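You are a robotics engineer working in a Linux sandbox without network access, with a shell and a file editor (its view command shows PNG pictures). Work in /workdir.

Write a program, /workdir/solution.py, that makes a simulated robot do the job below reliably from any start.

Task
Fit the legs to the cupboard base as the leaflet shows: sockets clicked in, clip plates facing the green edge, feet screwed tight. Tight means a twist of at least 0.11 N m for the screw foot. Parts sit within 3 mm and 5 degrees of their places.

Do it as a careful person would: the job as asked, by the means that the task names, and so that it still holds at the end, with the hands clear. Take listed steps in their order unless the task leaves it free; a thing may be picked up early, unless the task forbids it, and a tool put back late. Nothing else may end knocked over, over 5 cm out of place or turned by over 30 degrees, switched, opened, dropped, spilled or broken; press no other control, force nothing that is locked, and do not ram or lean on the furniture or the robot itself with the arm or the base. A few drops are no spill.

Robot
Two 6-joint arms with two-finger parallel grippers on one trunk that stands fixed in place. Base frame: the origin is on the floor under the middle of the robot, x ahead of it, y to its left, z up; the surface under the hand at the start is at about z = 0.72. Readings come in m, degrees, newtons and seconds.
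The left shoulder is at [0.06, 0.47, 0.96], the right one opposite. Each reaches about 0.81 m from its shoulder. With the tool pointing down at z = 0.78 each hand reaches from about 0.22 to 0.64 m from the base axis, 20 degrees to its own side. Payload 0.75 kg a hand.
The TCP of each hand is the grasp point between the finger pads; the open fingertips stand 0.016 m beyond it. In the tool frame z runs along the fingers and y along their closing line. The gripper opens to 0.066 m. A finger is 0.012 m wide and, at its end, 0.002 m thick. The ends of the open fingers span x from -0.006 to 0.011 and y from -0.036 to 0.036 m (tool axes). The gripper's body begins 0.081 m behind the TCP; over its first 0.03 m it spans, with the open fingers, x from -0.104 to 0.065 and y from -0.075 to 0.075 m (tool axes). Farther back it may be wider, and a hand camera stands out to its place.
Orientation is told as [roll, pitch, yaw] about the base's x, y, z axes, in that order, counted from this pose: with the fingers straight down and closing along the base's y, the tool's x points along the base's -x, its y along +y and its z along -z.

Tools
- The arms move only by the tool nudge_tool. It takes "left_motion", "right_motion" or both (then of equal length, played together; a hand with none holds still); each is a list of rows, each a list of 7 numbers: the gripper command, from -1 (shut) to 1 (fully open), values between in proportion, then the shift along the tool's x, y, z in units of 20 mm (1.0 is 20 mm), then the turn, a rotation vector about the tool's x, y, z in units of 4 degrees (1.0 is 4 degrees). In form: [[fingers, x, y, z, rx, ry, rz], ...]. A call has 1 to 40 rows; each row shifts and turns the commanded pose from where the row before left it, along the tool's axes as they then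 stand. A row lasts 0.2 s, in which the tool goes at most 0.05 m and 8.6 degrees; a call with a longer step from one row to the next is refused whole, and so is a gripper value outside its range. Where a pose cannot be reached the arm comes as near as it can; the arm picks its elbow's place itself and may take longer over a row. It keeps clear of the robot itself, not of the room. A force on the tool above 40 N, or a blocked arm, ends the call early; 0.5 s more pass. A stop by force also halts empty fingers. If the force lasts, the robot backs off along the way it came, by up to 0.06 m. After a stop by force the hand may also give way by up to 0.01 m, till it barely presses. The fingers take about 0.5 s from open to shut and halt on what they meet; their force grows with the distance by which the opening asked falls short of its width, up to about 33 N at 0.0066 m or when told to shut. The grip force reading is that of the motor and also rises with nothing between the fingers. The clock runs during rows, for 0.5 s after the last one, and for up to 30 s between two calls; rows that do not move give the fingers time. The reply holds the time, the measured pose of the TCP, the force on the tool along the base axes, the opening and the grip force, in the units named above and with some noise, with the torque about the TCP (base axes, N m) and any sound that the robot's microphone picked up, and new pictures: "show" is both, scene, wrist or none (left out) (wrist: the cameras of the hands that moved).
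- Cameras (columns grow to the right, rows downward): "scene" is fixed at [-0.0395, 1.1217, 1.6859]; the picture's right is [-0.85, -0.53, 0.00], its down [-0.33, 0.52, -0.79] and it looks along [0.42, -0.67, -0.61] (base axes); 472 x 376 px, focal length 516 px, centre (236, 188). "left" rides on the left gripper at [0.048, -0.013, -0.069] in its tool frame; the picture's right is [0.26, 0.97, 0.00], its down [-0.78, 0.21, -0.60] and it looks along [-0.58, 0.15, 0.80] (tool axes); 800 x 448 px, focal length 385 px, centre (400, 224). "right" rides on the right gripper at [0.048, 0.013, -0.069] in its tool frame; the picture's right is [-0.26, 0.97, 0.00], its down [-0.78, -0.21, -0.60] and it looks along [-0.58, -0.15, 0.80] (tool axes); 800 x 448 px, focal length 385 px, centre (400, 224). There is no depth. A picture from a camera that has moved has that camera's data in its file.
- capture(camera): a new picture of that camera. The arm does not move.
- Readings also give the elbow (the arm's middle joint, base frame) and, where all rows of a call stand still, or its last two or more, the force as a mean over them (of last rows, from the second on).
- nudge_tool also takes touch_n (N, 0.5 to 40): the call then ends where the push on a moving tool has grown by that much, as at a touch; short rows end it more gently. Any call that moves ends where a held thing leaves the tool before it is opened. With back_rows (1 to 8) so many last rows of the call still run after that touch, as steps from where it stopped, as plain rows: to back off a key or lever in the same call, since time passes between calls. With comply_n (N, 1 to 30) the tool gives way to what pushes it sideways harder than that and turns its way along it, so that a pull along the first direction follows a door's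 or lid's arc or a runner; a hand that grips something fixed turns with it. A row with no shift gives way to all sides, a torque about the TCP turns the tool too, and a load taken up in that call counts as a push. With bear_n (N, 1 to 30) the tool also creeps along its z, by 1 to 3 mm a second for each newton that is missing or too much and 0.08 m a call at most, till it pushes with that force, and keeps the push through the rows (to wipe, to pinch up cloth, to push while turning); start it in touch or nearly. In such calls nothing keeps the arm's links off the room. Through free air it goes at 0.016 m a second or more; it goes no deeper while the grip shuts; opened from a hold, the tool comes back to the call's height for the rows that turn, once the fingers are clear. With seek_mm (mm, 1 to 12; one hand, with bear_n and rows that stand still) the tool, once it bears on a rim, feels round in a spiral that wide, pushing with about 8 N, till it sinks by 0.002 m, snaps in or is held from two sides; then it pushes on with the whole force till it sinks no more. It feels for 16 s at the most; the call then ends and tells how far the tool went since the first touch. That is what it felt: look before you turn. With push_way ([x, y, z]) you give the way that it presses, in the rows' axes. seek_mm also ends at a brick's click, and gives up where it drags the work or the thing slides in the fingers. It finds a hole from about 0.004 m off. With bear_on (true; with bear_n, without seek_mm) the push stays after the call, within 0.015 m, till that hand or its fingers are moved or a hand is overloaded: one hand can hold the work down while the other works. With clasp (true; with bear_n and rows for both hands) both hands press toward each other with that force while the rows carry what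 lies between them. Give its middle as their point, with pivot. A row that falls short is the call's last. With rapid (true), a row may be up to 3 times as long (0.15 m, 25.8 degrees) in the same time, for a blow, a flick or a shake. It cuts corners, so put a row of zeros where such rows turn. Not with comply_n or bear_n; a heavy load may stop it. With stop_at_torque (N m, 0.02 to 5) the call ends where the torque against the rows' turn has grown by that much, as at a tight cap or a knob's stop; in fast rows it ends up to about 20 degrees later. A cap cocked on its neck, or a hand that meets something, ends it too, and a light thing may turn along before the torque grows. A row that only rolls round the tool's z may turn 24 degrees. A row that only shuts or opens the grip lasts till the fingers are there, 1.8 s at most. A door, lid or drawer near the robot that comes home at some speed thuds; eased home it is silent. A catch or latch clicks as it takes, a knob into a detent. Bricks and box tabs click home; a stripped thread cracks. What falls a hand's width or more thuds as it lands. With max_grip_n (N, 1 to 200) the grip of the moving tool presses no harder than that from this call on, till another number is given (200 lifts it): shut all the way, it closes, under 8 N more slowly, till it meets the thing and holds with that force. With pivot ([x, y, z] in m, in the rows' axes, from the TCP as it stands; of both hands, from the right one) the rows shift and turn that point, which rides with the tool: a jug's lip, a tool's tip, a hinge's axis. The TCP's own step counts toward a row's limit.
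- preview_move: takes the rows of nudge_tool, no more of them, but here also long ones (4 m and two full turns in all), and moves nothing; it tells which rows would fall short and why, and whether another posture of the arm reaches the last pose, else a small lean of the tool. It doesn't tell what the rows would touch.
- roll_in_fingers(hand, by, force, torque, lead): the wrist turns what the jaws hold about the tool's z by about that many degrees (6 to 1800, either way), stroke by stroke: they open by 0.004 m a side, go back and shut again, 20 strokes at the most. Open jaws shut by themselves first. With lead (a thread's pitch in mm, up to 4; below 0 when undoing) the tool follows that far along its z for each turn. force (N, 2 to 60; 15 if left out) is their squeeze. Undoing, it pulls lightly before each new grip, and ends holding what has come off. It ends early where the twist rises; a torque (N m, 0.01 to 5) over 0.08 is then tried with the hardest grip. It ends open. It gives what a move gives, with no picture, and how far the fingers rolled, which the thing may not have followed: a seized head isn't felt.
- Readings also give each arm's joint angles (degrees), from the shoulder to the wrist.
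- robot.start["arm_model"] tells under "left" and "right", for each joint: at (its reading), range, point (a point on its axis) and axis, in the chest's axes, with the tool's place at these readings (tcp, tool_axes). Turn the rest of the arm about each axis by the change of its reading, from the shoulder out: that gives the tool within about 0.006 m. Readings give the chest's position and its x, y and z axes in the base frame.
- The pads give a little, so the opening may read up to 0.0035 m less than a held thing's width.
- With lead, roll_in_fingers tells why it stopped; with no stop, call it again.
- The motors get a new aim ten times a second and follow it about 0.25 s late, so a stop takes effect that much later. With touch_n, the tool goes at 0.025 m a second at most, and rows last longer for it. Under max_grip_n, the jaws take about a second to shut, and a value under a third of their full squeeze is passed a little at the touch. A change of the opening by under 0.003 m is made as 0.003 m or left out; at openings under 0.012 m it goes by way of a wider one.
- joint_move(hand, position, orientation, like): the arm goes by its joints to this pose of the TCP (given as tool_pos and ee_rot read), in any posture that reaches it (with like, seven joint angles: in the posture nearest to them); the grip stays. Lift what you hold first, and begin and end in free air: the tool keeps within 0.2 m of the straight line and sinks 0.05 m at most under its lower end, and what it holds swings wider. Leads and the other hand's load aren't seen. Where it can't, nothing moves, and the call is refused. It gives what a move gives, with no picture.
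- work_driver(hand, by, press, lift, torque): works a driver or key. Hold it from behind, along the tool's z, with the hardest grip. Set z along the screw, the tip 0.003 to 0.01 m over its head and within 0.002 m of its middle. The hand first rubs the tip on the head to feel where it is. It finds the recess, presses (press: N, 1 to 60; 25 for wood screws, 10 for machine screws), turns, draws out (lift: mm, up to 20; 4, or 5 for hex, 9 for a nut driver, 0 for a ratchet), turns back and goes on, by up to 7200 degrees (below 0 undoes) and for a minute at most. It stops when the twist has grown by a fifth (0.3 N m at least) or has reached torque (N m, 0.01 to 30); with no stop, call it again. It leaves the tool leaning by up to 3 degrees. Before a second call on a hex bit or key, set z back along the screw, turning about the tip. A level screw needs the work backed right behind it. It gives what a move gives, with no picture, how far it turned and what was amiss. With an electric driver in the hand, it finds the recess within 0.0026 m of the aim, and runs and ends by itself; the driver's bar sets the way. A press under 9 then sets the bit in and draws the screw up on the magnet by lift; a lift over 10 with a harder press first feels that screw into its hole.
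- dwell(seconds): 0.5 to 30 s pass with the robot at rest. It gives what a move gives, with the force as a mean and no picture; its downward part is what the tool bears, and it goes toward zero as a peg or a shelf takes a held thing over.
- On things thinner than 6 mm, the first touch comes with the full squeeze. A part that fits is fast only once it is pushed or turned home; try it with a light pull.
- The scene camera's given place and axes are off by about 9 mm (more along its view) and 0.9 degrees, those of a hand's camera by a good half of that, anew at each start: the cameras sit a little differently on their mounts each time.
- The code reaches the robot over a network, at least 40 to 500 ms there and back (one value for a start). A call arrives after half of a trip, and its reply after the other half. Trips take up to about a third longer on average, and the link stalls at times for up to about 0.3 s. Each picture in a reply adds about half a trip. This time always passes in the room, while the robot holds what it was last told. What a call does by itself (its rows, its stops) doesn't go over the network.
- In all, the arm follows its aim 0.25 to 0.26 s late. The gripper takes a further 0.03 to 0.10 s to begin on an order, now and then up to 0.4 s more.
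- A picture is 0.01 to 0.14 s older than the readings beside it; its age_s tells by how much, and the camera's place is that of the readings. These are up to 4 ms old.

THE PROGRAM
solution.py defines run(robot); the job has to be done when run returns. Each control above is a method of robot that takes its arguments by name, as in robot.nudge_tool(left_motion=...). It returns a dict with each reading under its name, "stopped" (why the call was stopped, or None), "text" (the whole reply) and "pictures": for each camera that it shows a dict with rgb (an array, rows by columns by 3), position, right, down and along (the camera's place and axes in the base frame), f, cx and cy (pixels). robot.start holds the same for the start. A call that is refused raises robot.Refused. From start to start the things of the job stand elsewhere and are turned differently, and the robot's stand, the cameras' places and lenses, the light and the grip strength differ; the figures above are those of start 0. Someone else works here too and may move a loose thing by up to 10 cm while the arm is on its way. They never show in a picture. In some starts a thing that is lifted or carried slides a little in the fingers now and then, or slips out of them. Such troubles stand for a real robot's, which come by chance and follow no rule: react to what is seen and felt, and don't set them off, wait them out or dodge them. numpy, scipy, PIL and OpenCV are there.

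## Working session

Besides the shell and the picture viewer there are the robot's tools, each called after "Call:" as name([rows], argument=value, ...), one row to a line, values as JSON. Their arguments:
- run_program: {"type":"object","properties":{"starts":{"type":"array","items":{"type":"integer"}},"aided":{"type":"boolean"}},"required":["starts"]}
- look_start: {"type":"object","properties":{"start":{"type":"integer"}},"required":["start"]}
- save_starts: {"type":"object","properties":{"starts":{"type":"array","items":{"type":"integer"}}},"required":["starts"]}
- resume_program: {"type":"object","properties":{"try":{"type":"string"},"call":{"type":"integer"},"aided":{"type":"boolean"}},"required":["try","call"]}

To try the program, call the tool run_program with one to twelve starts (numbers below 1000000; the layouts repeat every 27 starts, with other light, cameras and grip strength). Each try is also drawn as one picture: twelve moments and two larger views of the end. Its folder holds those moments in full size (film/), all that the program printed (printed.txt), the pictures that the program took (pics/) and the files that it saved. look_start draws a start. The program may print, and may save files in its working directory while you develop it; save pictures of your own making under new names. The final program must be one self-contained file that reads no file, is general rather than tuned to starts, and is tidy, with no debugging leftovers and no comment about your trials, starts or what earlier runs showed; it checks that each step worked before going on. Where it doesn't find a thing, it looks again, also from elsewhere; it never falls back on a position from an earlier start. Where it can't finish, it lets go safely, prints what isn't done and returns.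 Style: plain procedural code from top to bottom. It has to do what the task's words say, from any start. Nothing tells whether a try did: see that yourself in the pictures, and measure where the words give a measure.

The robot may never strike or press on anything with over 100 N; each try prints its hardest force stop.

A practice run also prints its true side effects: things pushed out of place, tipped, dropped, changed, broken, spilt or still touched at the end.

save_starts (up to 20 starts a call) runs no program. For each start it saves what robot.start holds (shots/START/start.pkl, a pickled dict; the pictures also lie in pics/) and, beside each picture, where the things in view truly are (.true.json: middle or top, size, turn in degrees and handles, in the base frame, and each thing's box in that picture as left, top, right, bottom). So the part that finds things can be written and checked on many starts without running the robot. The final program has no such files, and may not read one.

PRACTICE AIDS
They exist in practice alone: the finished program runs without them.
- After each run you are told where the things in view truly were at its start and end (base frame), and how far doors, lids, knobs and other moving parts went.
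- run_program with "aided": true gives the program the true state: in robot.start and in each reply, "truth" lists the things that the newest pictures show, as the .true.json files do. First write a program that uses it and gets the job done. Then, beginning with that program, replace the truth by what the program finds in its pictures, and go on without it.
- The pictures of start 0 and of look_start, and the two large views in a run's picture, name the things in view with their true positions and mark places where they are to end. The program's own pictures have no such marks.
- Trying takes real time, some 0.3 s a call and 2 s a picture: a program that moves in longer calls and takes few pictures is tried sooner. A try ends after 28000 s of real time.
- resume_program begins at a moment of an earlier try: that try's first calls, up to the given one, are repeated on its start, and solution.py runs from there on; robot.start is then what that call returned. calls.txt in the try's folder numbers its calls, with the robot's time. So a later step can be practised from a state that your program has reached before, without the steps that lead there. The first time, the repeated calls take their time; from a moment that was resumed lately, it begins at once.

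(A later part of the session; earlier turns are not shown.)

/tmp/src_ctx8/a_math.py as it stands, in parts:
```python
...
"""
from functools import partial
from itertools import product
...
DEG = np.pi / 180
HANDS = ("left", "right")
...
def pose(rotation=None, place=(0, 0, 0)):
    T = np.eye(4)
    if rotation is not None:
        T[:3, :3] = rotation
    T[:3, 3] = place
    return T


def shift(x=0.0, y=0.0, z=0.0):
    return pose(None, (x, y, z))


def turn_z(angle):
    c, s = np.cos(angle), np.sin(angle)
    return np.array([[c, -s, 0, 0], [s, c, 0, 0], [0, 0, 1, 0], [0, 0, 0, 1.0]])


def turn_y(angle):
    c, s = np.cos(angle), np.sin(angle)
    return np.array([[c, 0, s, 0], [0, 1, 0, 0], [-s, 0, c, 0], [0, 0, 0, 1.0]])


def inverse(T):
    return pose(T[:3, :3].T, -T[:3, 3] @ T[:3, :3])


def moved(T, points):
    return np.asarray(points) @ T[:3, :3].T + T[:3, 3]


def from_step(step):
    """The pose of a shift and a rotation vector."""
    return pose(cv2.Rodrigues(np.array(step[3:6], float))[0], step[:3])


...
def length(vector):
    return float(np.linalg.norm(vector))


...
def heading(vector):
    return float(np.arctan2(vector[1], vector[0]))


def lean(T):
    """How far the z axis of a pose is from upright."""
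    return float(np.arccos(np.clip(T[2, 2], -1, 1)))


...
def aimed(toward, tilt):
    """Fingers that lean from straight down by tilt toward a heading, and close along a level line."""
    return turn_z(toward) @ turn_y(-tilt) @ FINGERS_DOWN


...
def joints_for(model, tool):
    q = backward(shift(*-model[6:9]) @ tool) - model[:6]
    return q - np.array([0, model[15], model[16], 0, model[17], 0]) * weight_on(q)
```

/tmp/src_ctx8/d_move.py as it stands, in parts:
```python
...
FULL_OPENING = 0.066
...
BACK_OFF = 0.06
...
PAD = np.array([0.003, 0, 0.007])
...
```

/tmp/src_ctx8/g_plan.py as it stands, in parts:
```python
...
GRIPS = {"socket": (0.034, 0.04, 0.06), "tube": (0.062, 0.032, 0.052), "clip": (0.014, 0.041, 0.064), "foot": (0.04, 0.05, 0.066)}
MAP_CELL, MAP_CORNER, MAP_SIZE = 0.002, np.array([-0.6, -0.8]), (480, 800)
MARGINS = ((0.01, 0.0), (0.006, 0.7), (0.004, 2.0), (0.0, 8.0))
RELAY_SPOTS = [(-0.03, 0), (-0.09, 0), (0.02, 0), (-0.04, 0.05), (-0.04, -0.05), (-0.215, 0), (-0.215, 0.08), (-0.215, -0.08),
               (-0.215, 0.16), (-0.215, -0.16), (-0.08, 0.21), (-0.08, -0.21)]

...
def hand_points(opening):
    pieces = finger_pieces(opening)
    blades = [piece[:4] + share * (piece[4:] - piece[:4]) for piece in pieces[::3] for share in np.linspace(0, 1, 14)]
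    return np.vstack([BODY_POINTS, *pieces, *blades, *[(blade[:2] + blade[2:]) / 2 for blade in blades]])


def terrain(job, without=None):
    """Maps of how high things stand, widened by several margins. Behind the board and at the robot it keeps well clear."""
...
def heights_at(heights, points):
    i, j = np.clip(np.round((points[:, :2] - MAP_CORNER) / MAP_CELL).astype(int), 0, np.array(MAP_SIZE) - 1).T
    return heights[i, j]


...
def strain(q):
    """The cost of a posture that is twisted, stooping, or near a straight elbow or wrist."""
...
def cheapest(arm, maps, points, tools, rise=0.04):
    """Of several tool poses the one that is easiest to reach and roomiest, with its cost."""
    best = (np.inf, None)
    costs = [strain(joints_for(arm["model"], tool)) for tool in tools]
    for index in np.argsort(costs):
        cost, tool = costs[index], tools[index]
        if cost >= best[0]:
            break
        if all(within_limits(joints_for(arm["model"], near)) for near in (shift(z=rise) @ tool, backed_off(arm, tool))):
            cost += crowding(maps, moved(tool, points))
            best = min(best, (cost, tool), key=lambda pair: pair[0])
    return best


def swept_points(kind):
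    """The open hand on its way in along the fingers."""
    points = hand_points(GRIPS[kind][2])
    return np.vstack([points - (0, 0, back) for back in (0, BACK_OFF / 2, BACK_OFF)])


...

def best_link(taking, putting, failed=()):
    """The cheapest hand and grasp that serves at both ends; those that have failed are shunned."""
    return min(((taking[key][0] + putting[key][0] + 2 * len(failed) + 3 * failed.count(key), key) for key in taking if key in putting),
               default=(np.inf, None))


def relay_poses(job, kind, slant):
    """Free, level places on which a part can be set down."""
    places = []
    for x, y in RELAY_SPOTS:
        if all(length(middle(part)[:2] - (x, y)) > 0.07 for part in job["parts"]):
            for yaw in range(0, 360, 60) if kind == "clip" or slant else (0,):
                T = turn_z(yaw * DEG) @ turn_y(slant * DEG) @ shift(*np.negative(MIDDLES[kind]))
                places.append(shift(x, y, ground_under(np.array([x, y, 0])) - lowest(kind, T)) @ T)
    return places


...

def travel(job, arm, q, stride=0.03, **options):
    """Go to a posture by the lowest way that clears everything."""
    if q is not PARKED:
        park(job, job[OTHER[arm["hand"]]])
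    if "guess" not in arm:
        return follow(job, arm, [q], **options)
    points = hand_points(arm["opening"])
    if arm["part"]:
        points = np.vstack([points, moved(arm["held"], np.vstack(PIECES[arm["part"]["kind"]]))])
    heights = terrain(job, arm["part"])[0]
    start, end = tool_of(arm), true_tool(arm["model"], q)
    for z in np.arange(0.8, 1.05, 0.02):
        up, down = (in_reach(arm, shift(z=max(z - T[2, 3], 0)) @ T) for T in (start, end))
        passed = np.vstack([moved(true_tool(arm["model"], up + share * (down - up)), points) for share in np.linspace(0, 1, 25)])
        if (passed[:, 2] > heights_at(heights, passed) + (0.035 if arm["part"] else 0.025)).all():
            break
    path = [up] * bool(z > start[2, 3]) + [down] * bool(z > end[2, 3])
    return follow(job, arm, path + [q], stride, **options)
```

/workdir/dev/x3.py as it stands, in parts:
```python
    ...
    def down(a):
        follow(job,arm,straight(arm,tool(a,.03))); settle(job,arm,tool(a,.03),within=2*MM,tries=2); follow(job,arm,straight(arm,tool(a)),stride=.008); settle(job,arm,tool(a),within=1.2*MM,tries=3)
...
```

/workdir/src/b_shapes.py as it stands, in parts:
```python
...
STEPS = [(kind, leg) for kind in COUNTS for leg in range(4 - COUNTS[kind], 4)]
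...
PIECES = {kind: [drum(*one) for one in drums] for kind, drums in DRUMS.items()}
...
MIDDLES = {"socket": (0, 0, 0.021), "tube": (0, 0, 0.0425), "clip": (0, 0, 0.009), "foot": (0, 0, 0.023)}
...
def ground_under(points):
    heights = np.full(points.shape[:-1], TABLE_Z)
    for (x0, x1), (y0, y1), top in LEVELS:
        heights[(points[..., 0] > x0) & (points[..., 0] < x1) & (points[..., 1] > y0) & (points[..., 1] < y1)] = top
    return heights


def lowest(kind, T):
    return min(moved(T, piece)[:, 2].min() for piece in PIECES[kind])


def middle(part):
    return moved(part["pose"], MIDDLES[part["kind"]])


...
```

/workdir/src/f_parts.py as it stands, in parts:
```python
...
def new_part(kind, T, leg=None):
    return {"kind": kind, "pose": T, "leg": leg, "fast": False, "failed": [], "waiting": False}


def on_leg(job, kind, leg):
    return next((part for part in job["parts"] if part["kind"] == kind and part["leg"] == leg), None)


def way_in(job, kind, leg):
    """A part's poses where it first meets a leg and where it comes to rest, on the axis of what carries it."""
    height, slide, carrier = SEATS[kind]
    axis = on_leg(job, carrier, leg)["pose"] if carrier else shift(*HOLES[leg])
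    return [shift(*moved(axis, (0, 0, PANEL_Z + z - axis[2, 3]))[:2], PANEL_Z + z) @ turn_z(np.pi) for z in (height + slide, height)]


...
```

View /workdir/pics/m1.png

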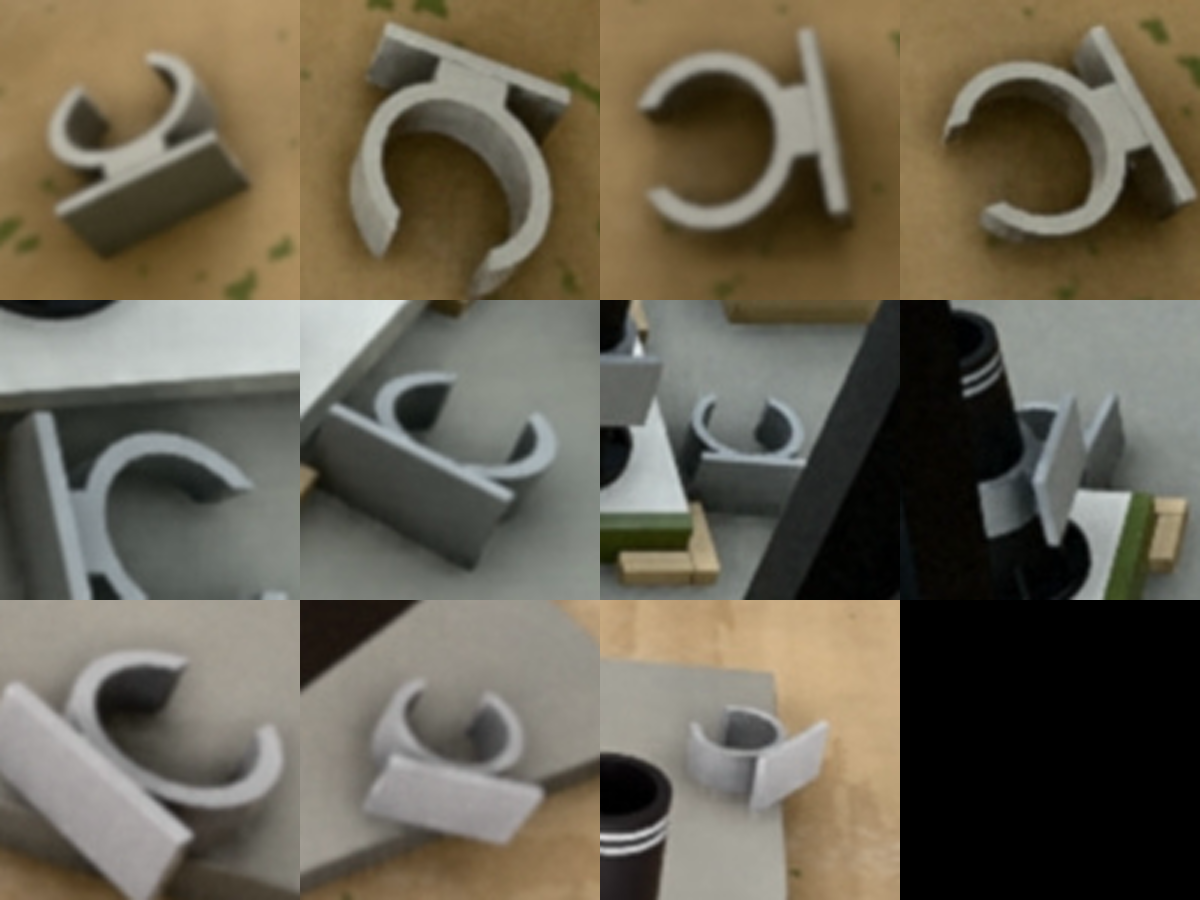

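```bash
cd /workdir && python - <<'E'
p='src/g_plan.py'; s=open(p).read()
s=s.replace('''MAP_CELL, MAP_CORNER''','''# Makeshift grips, to take an awkward part to a better place: the point, the turn of the closing line from y about z and
# about x, the width there, and the least and most that the fingers may be tilted from the part's axis.
MAKESHIFTS = {"socket": [((0, 0, 0.012), 0, 0, 0.058, 60, 180), ((0, 0, 0.03), 0, 0, 0.04, 0, 100)],
              "tube": [((0, 0, z), 0, 0, 0.032, 0, 180) for z in (0.02, 0.0425, 0.065)],
              "clip": [((0, 0, 0.009), side, 0, 0.041, 0, 180) for side in (-35, 0, 35, 145, 180, 215)]
              + [((0.028, 0, 0.014), side, roll, width, 0, 180) for side in (0, 180) for roll, width in ((0, 0.0434), (90, 0.026))],
              "foot": [((0, 0, 0.012), 0, 0, 0.0232, 100, 180), ((0, 0, 0.041), 0, 0, 0.05, 0, 140), ((0, 0, 0.023), 0, 90, 0.046, 0, 0)]}
# How a part may be set down on the way, from the best to the worst: its slant, and the height from which it is let tumble.
RELAYS = {"socket": ((0, 0), (108, 0), (180, 0)), "tube": ((0, 0), (90, 0), (180, 0)),
          "clip": ((0, 0), (-60, 0.014), (-170, 0)), "foot": ((0, 0), (71, 0), (100, 0.004), (180, 0))}
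MAP_CELL, MAP_CORNER''')
a=s.index("def swept_points"); b=s.index("def best_link")
s=s[:a]+'''@cache
def swept_points(opening):
    """The open hand on its way in along the fingers."""
    points = hand_points(opening)
    return np.vstack([points - (0, 0, back) for back in (0, BACK_OFF / 2, BACK_OFF)])


def new_grasp(centre, tilt, short, width, opening, cost):
    return {"tool": centre @ aimed(0, tilt * DEG) @ shift(*-PAD) @ shift(z=-short), "width": width, "opening": opening, "cost": cost}


@cache
def grasps(kind, makeshift):
    """The ways to grip a part, with the tool's pose in its frame. A grip by the very fingertips reaches a little farther."""
    height, width, opening = GRIPS[kind]
    if makeshift:
        return grasps(kind, False) + [
            new_grasp(shift(*point) @ turn_z(side * DEG) @ from_step([0, 0, 0, roll * DEG, 0, 0]), tilt, short, across,
                      min(across + 0.012, FULL_OPENING), 6 + short * 600)
            for point, side, roll, across, least, most in MAKESHIFTS[kind] for short in (0, 0.005)
            for tilt in range(-180, 180, 10) if least <= abs(tilt) <= most]
    if kind == "clip":
        choices = [(toward + side, tilt, higher, 0, (side / 20) ** 2 + (tilt / 15) ** 2 + higher * 400) for toward in (0, 180)
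                   for side in (-16, 0, 16) for tilt in range(-30, 31, 10) for higher in (0, 0.004)]
    else:
        choices = [(0, tilt, 0, 0, (tilt / 40) ** 2) for tilt in range(-140, 141, 5) if kind != "socket" or abs(tilt) <= 100]
        choices += [(0, tilt, higher, short, (tilt / 40) ** 2 + cost) for tilt in np.arange(45, 61, 2.5) if kind != "foot"
                    for higher, short, cost in ((0.002, 0.005, 3), (0.004, 0.007, 10))]
    return [new_grasp(shift(z=height + higher) @ turn_z(toward * DEG), tilt, short, width, opening, cost)
            for toward, tilt, higher, short, cost in choices]


def spun(kind, T, grasp):
    """The tool's poses for one grasp on a part, but for those from below; round parts can be gripped from any side."""
    if kind == "clip":
        tools = (T @ grasp)[None]
    else:
        tools = T @ turn_z(heading(T[2, :2]) - heading(grasp[:3, 1]) + np.pi / 2) @ SPINS @ grasp
    return tools[(tools[:, 2, 2] < -0.45) & (np.abs(tools[:, 2, 1]) < 0.75)]


def all_keys(kind, makeshift=False):
    return list(product(HANDS, range(len(grasps(kind, makeshift)))))


def options(job, maps, kind, T, keys):
    """For each hand and grasp with which a part at T can be taken or put: the cost and the tool's pose."""
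    found = {}
    for hand, index in keys:
        grasp = grasps(kind, True)[index]
        if length(T[:3, 3] - job[hand]["model"][6:9]) < 0.83:
            cost, tool = cheapest(job[hand], maps, swept_points(grasp["opening"]), spun(kind, T, grasp["tool"]))
            if cost < np.inf:
                found[hand, index] = (cost + grasp["cost"] / 2, tool)
    return found


def chosen_grasp(part, taking, key):
    return dict(grasps(part["kind"], True)[key[1]], tool=inverse(part["pose"]) @ taking[key][1])


'''+s[b:]
a=s.index("def relay_poses"); b=s.index("def travel")
s=s[:a]+'''def relay_poses(job, kind, slant=0, drop=0):
    """Free, level places on which a part can be set down."""
    places = []
    for x, y in RELAY_SPOTS:
        if all(length(middle(part)[:2] - (x, y)) > 0.07 for part in job["parts"]):
            for yaw in range(0, 360, 45) if kind == "clip" or slant % 180 else (0,):
                T = turn_z(yaw * DEG) @ turn_y(slant * DEG) @ shift(*np.negative(MIDDLES[kind]))
                places.append(shift(x, y, ground_under(np.array([x, y, 0])) - lowest(kind, T) + drop) @ T)
    return places


def plan_move(job, kind, goal):
    """Which loose part to take and how. Where no single grasp brings one to the goal, "relay" is where to set it down first."""
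    loose = [part for part in job["parts"] if part["kind"] == kind and part["leg"] is None]
    maps, around = terrain(job), [terrain(job, part) for part in loose]
    putting = options(job, maps, kind, goal, all_keys(kind))
    plans = []

    def takings_by(keys):
        return [options(job, near, kind, part["pose"], keys) for part, near in zip(loose, around)]

    def consider(takings, ends, extra, place=None, drop=0):
        for part, taking in zip(loose, takings):
            cost, key = best_link(taking, ends, part["failed"])
            if key:
                plans.append({"cost": cost + extra + part["waiting"] * (-3 if place is None else 3), "part": part, "key": key,
                              "grasp": chosen_grasp(part, taking, key), "relay": place, "drop": drop})

    def least_cost():
        return min((plan["cost"] for plan in plans), default=np.inf)

    consider(takings_by(putting), putting, 0)
    for makeshift, too_dear in ((False, 9), (True, 24)):
        takings = takings_by(all_keys(kind, makeshift)) if putting and least_cost() > too_dear else []
        for rank, (slant, drop) in enumerate(RELAYS[kind][:None if makeshift else 1]):
            for place in relay_poses(job, kind, slant, drop) if any(takings) and least_cost() > 24 * rank else ():
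                there = options(job, maps, kind, place, set().union(*takings))
                onward = best_link(options(job, maps, kind, place, putting), putting)[0] if there and not drop else np.inf
                consider(takings, there, 4 + min(onward, 24 + 8 * rank), place, drop)
    return min(plans, key=lambda plan: plan["cost"], default=None)


'''+s[b:]
s=s.replace('''    costs = [strain(joints_for(arm["model"], tool)) for tool in tools]''','''    costs = [strain(joints_for(arm["model"], tool)) + (tool[2, 1] / 0.3) ** 2 for tool in tools]''')
s=s.replace('''RELAY_SPOTS = [''','''SPINS = np.array([turn_z(spin * DEG) for spin in range(0, 360, 10)])
RELAY_SPOTS = [''')
s=s.replace('''(-0.08, 0.21), (-0.08, -0.21)]''','''(-0.215, 0.3), (-0.215, -0.3), (-0.08, 0.21), (-0.08, -0.21), (-0.11, 0.29), (-0.11, -0.29)]''')
open(p,'w').write(s)
p='src/a_math.py'; s=open(p).read()
s=s.replace("from functools import partial","from functools import cache, partial"); open(p,'w').write(s)
E
cd dev; cat > t60.py <<'E'
from dv import *
import sys,copy,collections
# Monte Carlo: can a fallen part be brought to its leg?
kind=sys.argv[1]; N=int(sys.argv[2]); seed=int(sys.argv[3]) if len(sys.argv)>3 else 0
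rng=np.random.default_rng(seed)
ST={'foot':['020_start3/state386','020_start10/state1677','020_start1/state530','020_start1/state760'],'clip':['020_start3/state312','020_start10/state315','020_start1/state301'],
    'tube':['020_start3/state187','020_start10/state208','020_start1/state248'],'socket':['020_start3/state71','020_start10/state96','020_start1/state128']}
RESTS={'foot':[71,71,180,0],'clip':[0,0,-170,40],'tube':[90,90,0,180],'socket':[25,108,180,0]}
for it in range(N):
    st=ST[kind][rng.integers(len(ST[kind]))]; job=pickle.load(open(f'/workdir/runs/{st}.pkl','rb'))
    job['parts']=[p for p in job['parts'] if p['leg'] is not None or p['kind']!=kind]
    leg=[l for k,l in STEPS if k==kind and not on_leg(job,k,l)][0]
    H=terrain(job)[3]; slant=RESTS[kind][it%4]
    while True:
        x,y=rng.uniform(-.3,.15),rng.uniform(-.38,.15) if kind in('foot','clip') else rng.uniform(-.15,.38)
        T=turn_z(rng.uniform(0,7))@turn_y(slant*DEG)@turn_z(rng.uniform(0,7) if slant==40 else 0)@shift(*np.negative(MIDDLES[kind]))
        T=shift(x,y,ground_under(np.array([x,y,0]))-lowest(kind,T))@T
        pts=moved(T,np.vstack(PIECES[kind]))
        if (pts[:,2]>heights_at(H,pts)-.001).all() and (ground_under(pts)>=ground_under(np.array([x,y,0]))-.001).mean()>.8: break
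    part=new_part(kind,T); job['parts'].append(part); story=[]; t0=time.time()
    for hop in range(5):
        p=plan_move(job,kind,way_in(job,kind,leg)[1])
        if p is None: story.append('NONE'); break
        tool=part['pose']@p['grasp']['tool']
        story.append(f"{p['key'][0][0]}{'m' if p['key'][1]>=len(grasps(kind,False)) else ''}{p['grasp']['width']*1e3:.0f} c{p['cost']:.0f} t{np.arccos(-tool[2,2])/DEG:.0f}"+('' if p['relay'] is None else f" ->{(moved(p['relay'],MIDDLES[kind])[:2]*1e3).round().astype(int)}/{lean(p['relay'])/DEG:.0f}"))
        if p['relay'] is None: story.append('OK'); break
        T=p['relay']
        if p['drop']:
            T=T@turn_y((60 if kind=='clip' else -29)*DEG); c=moved(T,MIDDLES[kind]); T=shift(z=ground_under(c)-lowest(kind,T))@T
        part['pose']=T; part['waiting']=True
    print(st[4:],'leg',leg,'slant',slant,f'({x*1e3:.0f},{y*1e3:.0f})',' | '.join(story),f'{time.time()-t0:.0f}s',flush=True)
E
(python t60.py foot 24 > /tmp/f.txt 2>&1 & python t60.py clip 24 > /tmp/c.txt 2>&1; wait); cat /tmp/f.txt /tmp/c.txt | cut -c1-200
```

```text
start1/state760 leg 3 slant 71 (28,-92) r50 c11 t21 ->[-110 -290]/71 | r50 c-2 t36 | OK 7s
start1/state530 leg 1 slant 71 (-285,7) l50 c3 t37 | OK 0s
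start3/state386 leg 0 slant 180 (-56,-221) rm23 c16 t60 ->[-110 -290]/71 | r50 c-1 t31 | OK 4s
start1/state760 leg 3 slant 0 (-287,-314) r50 c2 t35 | OK 0s
start1/state530 leg 1 slant 71 (25,-102) rm23 c18 t35 ->[-215 -160]/71 | l50 c-1 t31 | OK 10s
start1/state530 leg 1 slant 71 (-33,-201) r50 c7 t23 ->[-215 -160]/0 | l50 c-2 t30 | OK 2s
start10/state1677 leg 1 slant 180 (-198,-50) rm23 c15 t50 ->[-110 -290]/71 | r50 c-1 t21 | OK 3s
start1/state760 leg 3 slant 0 (75,37) NONE 1s
start1/state760 leg 3 slant 71 (-274,-202) r50 c1 t36 | OK 0s
start1/state760 leg 3 slant 71 (-277,-166) r50 c1 t36 | OK 0s
start1/state760 leg 3 slant 180 (-39,-222) rm23 c16 t60 ->[-110 -290]/71 | r50 c-2 t31 | OK 3s
start3/state386 leg 0 slant 0 (-210,119) r50 c1 t25 | OK 0s
start1/state530 leg 1 slant 71 (-17,111) l50 c8 t21 | OK 0s
start3/state386 leg 0 slant 71 (-93,22) r50 c2 t37 | OK 0s
start10/state1677 leg 1 slant 180 (20,114) lm23 c15 t60 ->[-110  290]/71 | l50 c-1 t21 | OK 4s
start1/state530 leg 1 slant 0 (28,112) l50 c1 t30 | OK 0s
start1/state760 leg 3 slant 71 (-233,135) l50 c4 t11 | OK 0s
start3/state386 leg 0 slant 71 (-282,8) r50 c13 t21 | OK 2s
start1/state530 leg 1 slant 180 (79,-345) rm23 c47 t50 ->[-90   0]/71 | l50 c15 t14 ->[-110  290]/71 | l50 c-2 t41 | OK 21s
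start3/state386 leg 0 slant 0 (-184,-252) r50 c2 t25 | OK 0s
start3/state386 leg 0 slant 71 (-244,-227) r50 c7 t21 | OK 0s
start3/state386 leg 0 slant 71 (-51,49) r50 c12 t31 | OK 2s
start10/state1677 leg 1 slant 180 (-33,70) lm23 c16 t60 ->[-110  290]/71 | l50 c-1 t21 | OK 3s
start10/state1677 leg 1 slant 0 (-296,-187) r50 c3 t50 | OK 0s
start1/state301 leg 3 slant 0 (28,-92) r41 c8 t20 ->[-215   80]/0 | l41 c-3 t0 | OK 1s
start10/state315 leg 3 slant 0 (-285,7) l41 c5 t20 | OK 0s
start3/state312 leg 2 slant -170 (-56,-221) rm41 c51 t0 ->[-90   0]/170 | rm41 c54 t0 ->[-215  -80]/170 | rm41 c54 t0 ->[-90   0]/170 | rm41 c54 t0 ->[-215  -80]/170 | rm41 c54 t0 ->[-90   0]/170 8s
start1/state301 leg 3 slant 40 (-287,-314) rm43 c20 t53 ->[-215   80]/0 | l41 c-3 t0 | OK 1s
start3/state312 leg 2 slant 0 (8,-35) r41 c6 t10 | OK 0s
start10/state315 leg 3 slant 0 (-125,-308) r41 c1 t10 | OK 0s
start1/state301 leg 3 slant -170 (-20,-335) rm43 c48 t50 ->[-215 -300]/60 | r41 c8 t0 ->[-215    0]/0 | l41 c-3 t0 | OK 4s
start10/state315 leg 3 slant 40 (54,-253) r41 c13 t17 ->[-215  160]/0 | l41 c-2 t10 | OK 2s
start1/state301 leg 3 slant 0 (-232,-141) l41 c9 t20 | OK 0s
start10/state315 leg 3 slant 0 (-196,-352) r41 c5 t10 | OK 0s
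start1/state301 leg 3 slant -170 (-259,-72) rm41 c49 t50 ->[-90   0]/60 | l41 c3 t20 | OK 4s
start3/state312 leg 2 slant 40 (-253,-47) r41 c1 t30 | OK 0s
start10/state315 leg 3 slant 0 (20,114) NONE 0s
start1/state301 leg 3 slant 0 (28,112) l41 c4 t10 | OK 0s
start1/state301 leg 3 slant -170 (-233,135) lm41 c52 t0 ->[-80 210]/170 | lm41 c54 t0 ->[-215  160]/170 | lm41 c54 t0 ->[-80 210]/170 | lm41 c54 t0 ->[-215  160]/170 | lm41 c54 t0 ->[-80 210]/170 9s
start3/state312 leg 2 slant 40 (-287,1) r41 c3 t40 | OK 0s
start3/state312 leg 2 slant 0 (118,-345) rm41 c23 t10 ->[-215   80]/0 | r41 c-2 t0 | OK 2s
start10/state315 leg 3 slant 0 (-270,-198) r41 c4 t10 | OK 0s
start1/state301 leg 3 slant -170 (-47,-243) rm41 c52 t0 ->[-215 -160]/170 | rm41 c54 t0 ->[ -80 -210]/170 | rm41 c54 t0 ->[-215 -160]/170 | rm41 c54 t0 ->[ -80 -210]/170 | rm41 c54 t0 ->[-215 -160]/17
start1/state301 leg 3 slant 40 (-36,-86) r41 c11 t24 ->[-215  -80]/0 | l41 c-2 t10 | OK 1s
start10/state315 leg 3 slant 0 (-33,70) rm41 c16 t30 ->[-215    0]/0 | r41 c-2 t10 | OK 1s
start3/state312 leg 2 slant 0 (-296,-187) r41 c3 t10 | OK 0s
start3/state312 leg 2 slant -170 (-243,78) rm41 c51 t0 ->[-90   0]/170 | rm41 c54 t0 ->[-215  -80]/170 | rm41 c54 t0 ->[-90   0]/170 | rm41 c54 t0 ->[-215  -80]/170 | rm41 c54 t0 ->[-90   0]/170 8s
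start10/state315 leg 3 slant 40 (-129,-152) r41 c10 t50 | OK 3s
```

```bash
cd /workdir/dev; cat > t61.py <<'E'
from dv import *
job=pickle.load(open('/workdir/runs/020_start3/state312.pkl','rb'))
job['parts']=[p for p in job['parts'] if p['leg'] is not None or p['kind']!='clip']
maps=terrain(job); G=grasps('clip',True); n=len(grasps('clip',False))
def desc(i):
    z=G[i]['tool'][:3,2]; return int(round(np.arctan2(z[0],-z[2])/DEG))
ring_keys=[(h,i) for h,i in all_keys('clip',True) if i>=n and abs(G[i]['tool'][1,1])>.99 and G[i]['width']==.041]
for slant,drop in ((-170,0),(-60,.014),(-65,.02),(-60,.03)):
    best={}
    for T in relay_poses(job,'clip',slant,drop):
        o=options(job,maps,'clip',T,ring_keys)
        for (h,i),(c,t) in o.items(): best.setdefault((desc(i),int(np.sign(G[i]['tool'][1,1]))),[]).append(c)
    print(slant,drop,{k:(round(min(v)),len(v)) for k,v in sorted(best.items())})
E
python t61.py
```

```text
-170 0 {(-180, 1): (5, 173), (-170, -1): (4, 198), (-170, 1): (4, 198), (-160, -1): (5, 173), (-160, 1): (5, 198), (-150, -1): (5, 122), (-150, 1): (5, 170), (-140, -1): (5, 95), (-140, 1): (5, 137), (-130, -1): (4, 70), (-130, 1): (6, 114), (-120, -1): (5, 24), (-120, 1): (6, 46), (-110, 1): (7, 12), (130, -1): (7, 12), (140, -1): (6, 46), (140, 1): (5, 24), (150, -1): (6, 114), (150, 1): (4, 70), (160, -1): (5, 137), (160, 1): (5, 95), (170, -1): (5, 170), (170, 1): (5, 122), (180, -1): (5, 198)}
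-60 0.014 {(-120, -1): (5, 48), (-120, 1): (5, 12), (-110, -1): (4, 102), (-110, 1): (3, 63), (-100, -1): (4, 142), (-100, 1): (3, 92), (-90, -1): (3, 164), (-90, 1): (3, 113), (-80, -1): (3, 192), (-80, 1): (3, 175), (-70, -1): (3, 202), (-70, 1): (3, 188), (-60, -1): (3, 202), (-60, 1): (3, 202), (-50, -1): (3, 188), (-50, 1): (3, 202), (-40, -1): (3, 175), (-40, 1): (3, 192), (-30, -1): (3, 113), (-30, 1): (3, 164), (-20, -1): (3, 92), (-20, 1): (4, 142), (-10, -1): (3, 63), (-10, 1): (4, 102), (0, -1): (5, 12), (0, 1): (5, 48)}
-65 0.02 {(-120, -1): (5, 65), (-120, 1): (4, 44), (-110, -1): (4, 135), (-110, 1): (3, 91), (-100, -1): (3, 151), (-100, 1): (3, 105), (-90, -1): (3, 180), (-90, 1): (3, 178), (-80, -1): (3, 201), (-80, 1): (3, 181), (-70, -1): (3, 208), (-70, 1): (3, 200), (-60, -1): (3, 200), (-60, 1): (3, 208), (-50, -1): (3, 181), (-50, 1): (3, 201), (-40, -1): (3, 178), (-40, 1): (3, 180), (-30, -1): (3, 105), (-30, 1): (3, 151), (-20, -1): (3, 91), (-20, 1): (4, 135), (-10, -1): (4, 44), (-10, 1): (5, 65)}
-60 0.03 {(-120, -1): (5, 65), (-120, 1): (4, 46), (-110, -1): (4, 136), (-110, 1): (3, 89), (-100, -1): (4, 155), (-100, 1): (3, 103), (-90, -1): (3, 173), (-90, 1): (3, 174), (-80, -1): (3, 205), (-80, 1): (3, 185), (-70, -1): (3, 202), (-70, 1): (3, 192), (-60, -1): (3, 208), (-60, 1): (3, 208), (-50, -1): (3, 192), (-50, 1): (3, 202), (-40, -1): (3, 185), (-40, 1): (3, 205), (-30, -1): (3, 174), (-30, 1): (3, 173), (-20, -1): (3, 103), (-20, 1): (4, 155), (-10, -1): (3, 89), (-10, 1): (4, 136), (0, -1): (4, 46), (0, 1): (5, 65)}
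```

```bash
cd /workdir && python - <<'E'
p='src/g_plan.py'; s=open(p).read()
s=s.replace("(tools[:, 2, 2] < -0.45)","(tools[:, 2, 2] < -0.33)")
s=s.replace('''+ (tool[2, 1] / 0.3) ** 2 for tool in tools]''','''+ (tool[2, 1] / 0.3) ** 2 + (max(0, tool[2, 2] + 0.5) / 0.06) ** 2 for tool in tools]''')
s=s.replace("least_cost() > 24 * rank else","least_cost() > 30 * rank else").replace("min(onward, 24 + 8 * rank)","min(onward, 20 + 20 * rank)")
s=s.replace('''"clip": ((0, 0), (-60, 0.014), (-170, 0))''','''"clip": ((0, 0), (-60, 0.018), (-170, 0))''')
open(p,'w').write(s)
E
cd dev; (python t60.py socket 20 > /tmp/f.txt 2>&1; python t60.py tube 16 >> /tmp/f.txt 2>&1) & (python t60.py clip 24 1 > /tmp/c.txt 2>&1; python t60.py foot 24 1 >> /tmp/c.txt); wait; cat /tmp/f.txt /tmp/c.txt | grep -v "^[^|]*| OK" | cut -c1-200
```

```text
start1/state128 leg 3 slant 180 (120,40) lm58 c20 t50 ->[-215  300]/108 | l40 c2 t48 | OK 7s
start10/state96 leg 2 slant 25 (-192,315) l40 c7 t17 ->[-40  50]/0 | r40 c-3 t10 | OK 3s
start1/state128 leg 3 slant 108 (58,-28) rm58 c16 t42 ->[-30   0]/108 | l40 c2 t54 | OK 11s
start10/state96 leg 2 slant 180 (-211,-102) rm58 c17 t30 ->[ -80 -210]/108 | r40 c3 t58 | OK 8s
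start3/state71 leg 1 slant 180 (-113,239) lm58 c50 t40 ->[-30   0]/108 | rm40 c51 t48 ->[-110 -290]/0 | r40 c10 t0 ->[-40 -50]/0 | l40 c0 t45 | OK 13s
start1/state128 leg 3 slant 108 (116,-9) NONE 1s
start10/state96 leg 2 slant 180 (-293,252) lm58 c17 t40 ->[-40  50]/108 | r40 c3 t58 | OK 9s
start1/state128 leg 3 slant 108 (100,-30) rm58 c21 t44 ->[-30   0]/108 | l40 c2 t54 | OK 6s
start1/state128 leg 3 slant 180 (-48,3) lm58 c17 t30 ->[-215  300]/108 | l40 c2 t48 | OK 13s
start1/state248 leg 3 slant 180 (-124,322) lm32 c15 t60 ->[-80 210]/90 | l32 c0 t45 | OK 21s
start10/state208 leg 2 slant 90 (58,-28) rm32 c15 t20 ->[ -80 -210]/90 | r32 c1 t50 | OK 12s
start10/state208 leg 2 slant 180 (124,44) rm32 c21 t50 ->[-80 210]/90 | l32 c3 t35 | OK 5s
start10/state208 leg 2 slant 90 (-75,75) NONE 2s
start10/state208 leg 2 slant 90 (54,70) lm32 c19 t41 ->[-80 210]/90 | r32 c1 t40 | OK 5s
start1/state248 leg 3 slant 180 (61,339) lm32 c15 t50 ->[-110  290]/90 | l32 c0 t50 | OK 20s
start1/state248 leg 3 slant 180 (-191,321) lm32 c15 t50 ->[-110  290]/90 | l32 c1 t50 | OK 17s
start10/state315 leg 3 slant -170 (-56,-233) rm43 c56 t50 ->[-215 -160]/60 | r41 c-1 t10 | OK 1s
start3/state312 leg 2 slant 40 (50,-55) rm41 c19 t23 ->[-110 -290]/0 | r41 c-2 t0 | OK 1s
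start1/state301 leg 3 slant 0 (-93,-347) r41 c5 t0 ->[-215    0]/0 | l41 c-3 t0 | OK 3s
start10/state315 leg 3 slant 0 (7,37) r41 c8 t20 ->[ -80 -210]/0 | r41 c-2 t10 | OK 2s
start10/state315 leg 3 slant -170 (-214,-337) rm41 c73 t0 ->[-90   0]/170 | rm41 c66 t62 ->[-110 -290]/60 | r41 c-1 t10 | OK 4s
start1/state301 leg 3 slant 40 (-297,-38) r41 c10 t33 ->[-215    0]/0 | l41 c-2 t0 | OK 3s
start1/state301 leg 3 slant -170 (-272,58) rm41 c68 t52 ->[-90   0]/60 | r41 c16 t10 ->[-215    0]/0 | l41 c-3 t0 | OK 4s
start1/state301 leg 3 slant 40 (-131,-212) r41 c9 t40 ->[-215    0]/0 | l41 c-3 t0 | OK 2s
start10/state315 leg 3 slant 0 (-297,-241) r41 c6 t10 ->[-215   80]/0 | r41 c-2 t10 | OK 3s
start3/state312 leg 2 slant -170 (-16,49) rm41 c78 t52 ->[-90   0]/60 | r41 c-2 t0 | OK 0s
start1/state301 leg 3 slant 40 (-55,-276) rm41 c18 t28 ->[-215    0]/0 | l41 c-3 t0 | OK 1s
start3/state312 leg 2 slant -170 (78,5) NONE 0s
start10/state315 leg 3 slant 40 (-98,-185) r41 c20 t40 ->[-215   80]/0 | r41 c-2 t10 | OK 1s
start10/state315 leg 3 slant 0 (10,-115) r41 c5 t0 ->[-215   80]/0 | l41 c-2 t10 | OK 3s
start1/state301 leg 3 slant -170 (-63,-301) rm41 c69 t52 ->[-90   0]/60 | r41 c16 t10 ->[-215    0]/0 | l41 c-3 t0 | OK 2s
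start1/state530 leg 1 slant 71 (55,-219) r50 c6 t26 ->[-215 -160]/0 | l50 c-2 t30 | OK 3s
start1/state760 leg 3 slant 180 (-119,-272) rm23 c18 t60 ->[-215 -300]/71 | r50 c-2 t31 | OK 5s
start10/state1677 leg 1 slant 180 (-11,72) lm23 c15 t60 ->[-110  290]/71 | l50 c-1 t21 | OK 6s
start1/state530 leg 1 slant 71 (61,-279) r50 c23 t19 ->[-90   0]/0 | l50 c-2 t30 | OK 1s
start3/state386 leg 0 slant 180 (24,63) rm23 c17 t50 ->[-110 -290]/71 | r50 c-0 t21 | OK 6s
start1/state760 leg 3 slant 71 (3,107) l50 c9 t9 ->[-110  290]/71 | l50 c-2 t41 | OK 14s
start10/state1677 leg 1 slant 180 (-205,61) rm23 c18 t50 ->[-110 -290]/71 | r50 c-1 t21 | OK 5s
start3/state386 leg 0 slant 180 (-16,49) rm23 c25 t50 ->[-110 -290]/71 | r50 c-0 t21 | OK 5s
start1/state530 leg 1 slant 0 (-55,-276) r50 c5 t0 ->[-215 -160]/0 | l50 c-2 t30 | OK 3s
start3/state386 leg 0 slant 71 (43,-10) rm50 c13 t31 ->[ -80 -210]/71 | r50 c-2 t36 | OK 9s
start3/state386 leg 0 slant 180 (-111,-28) rm23 c15 t60 ->[-110 -290]/71 | r50 c-1 t46 | OK 7s
```

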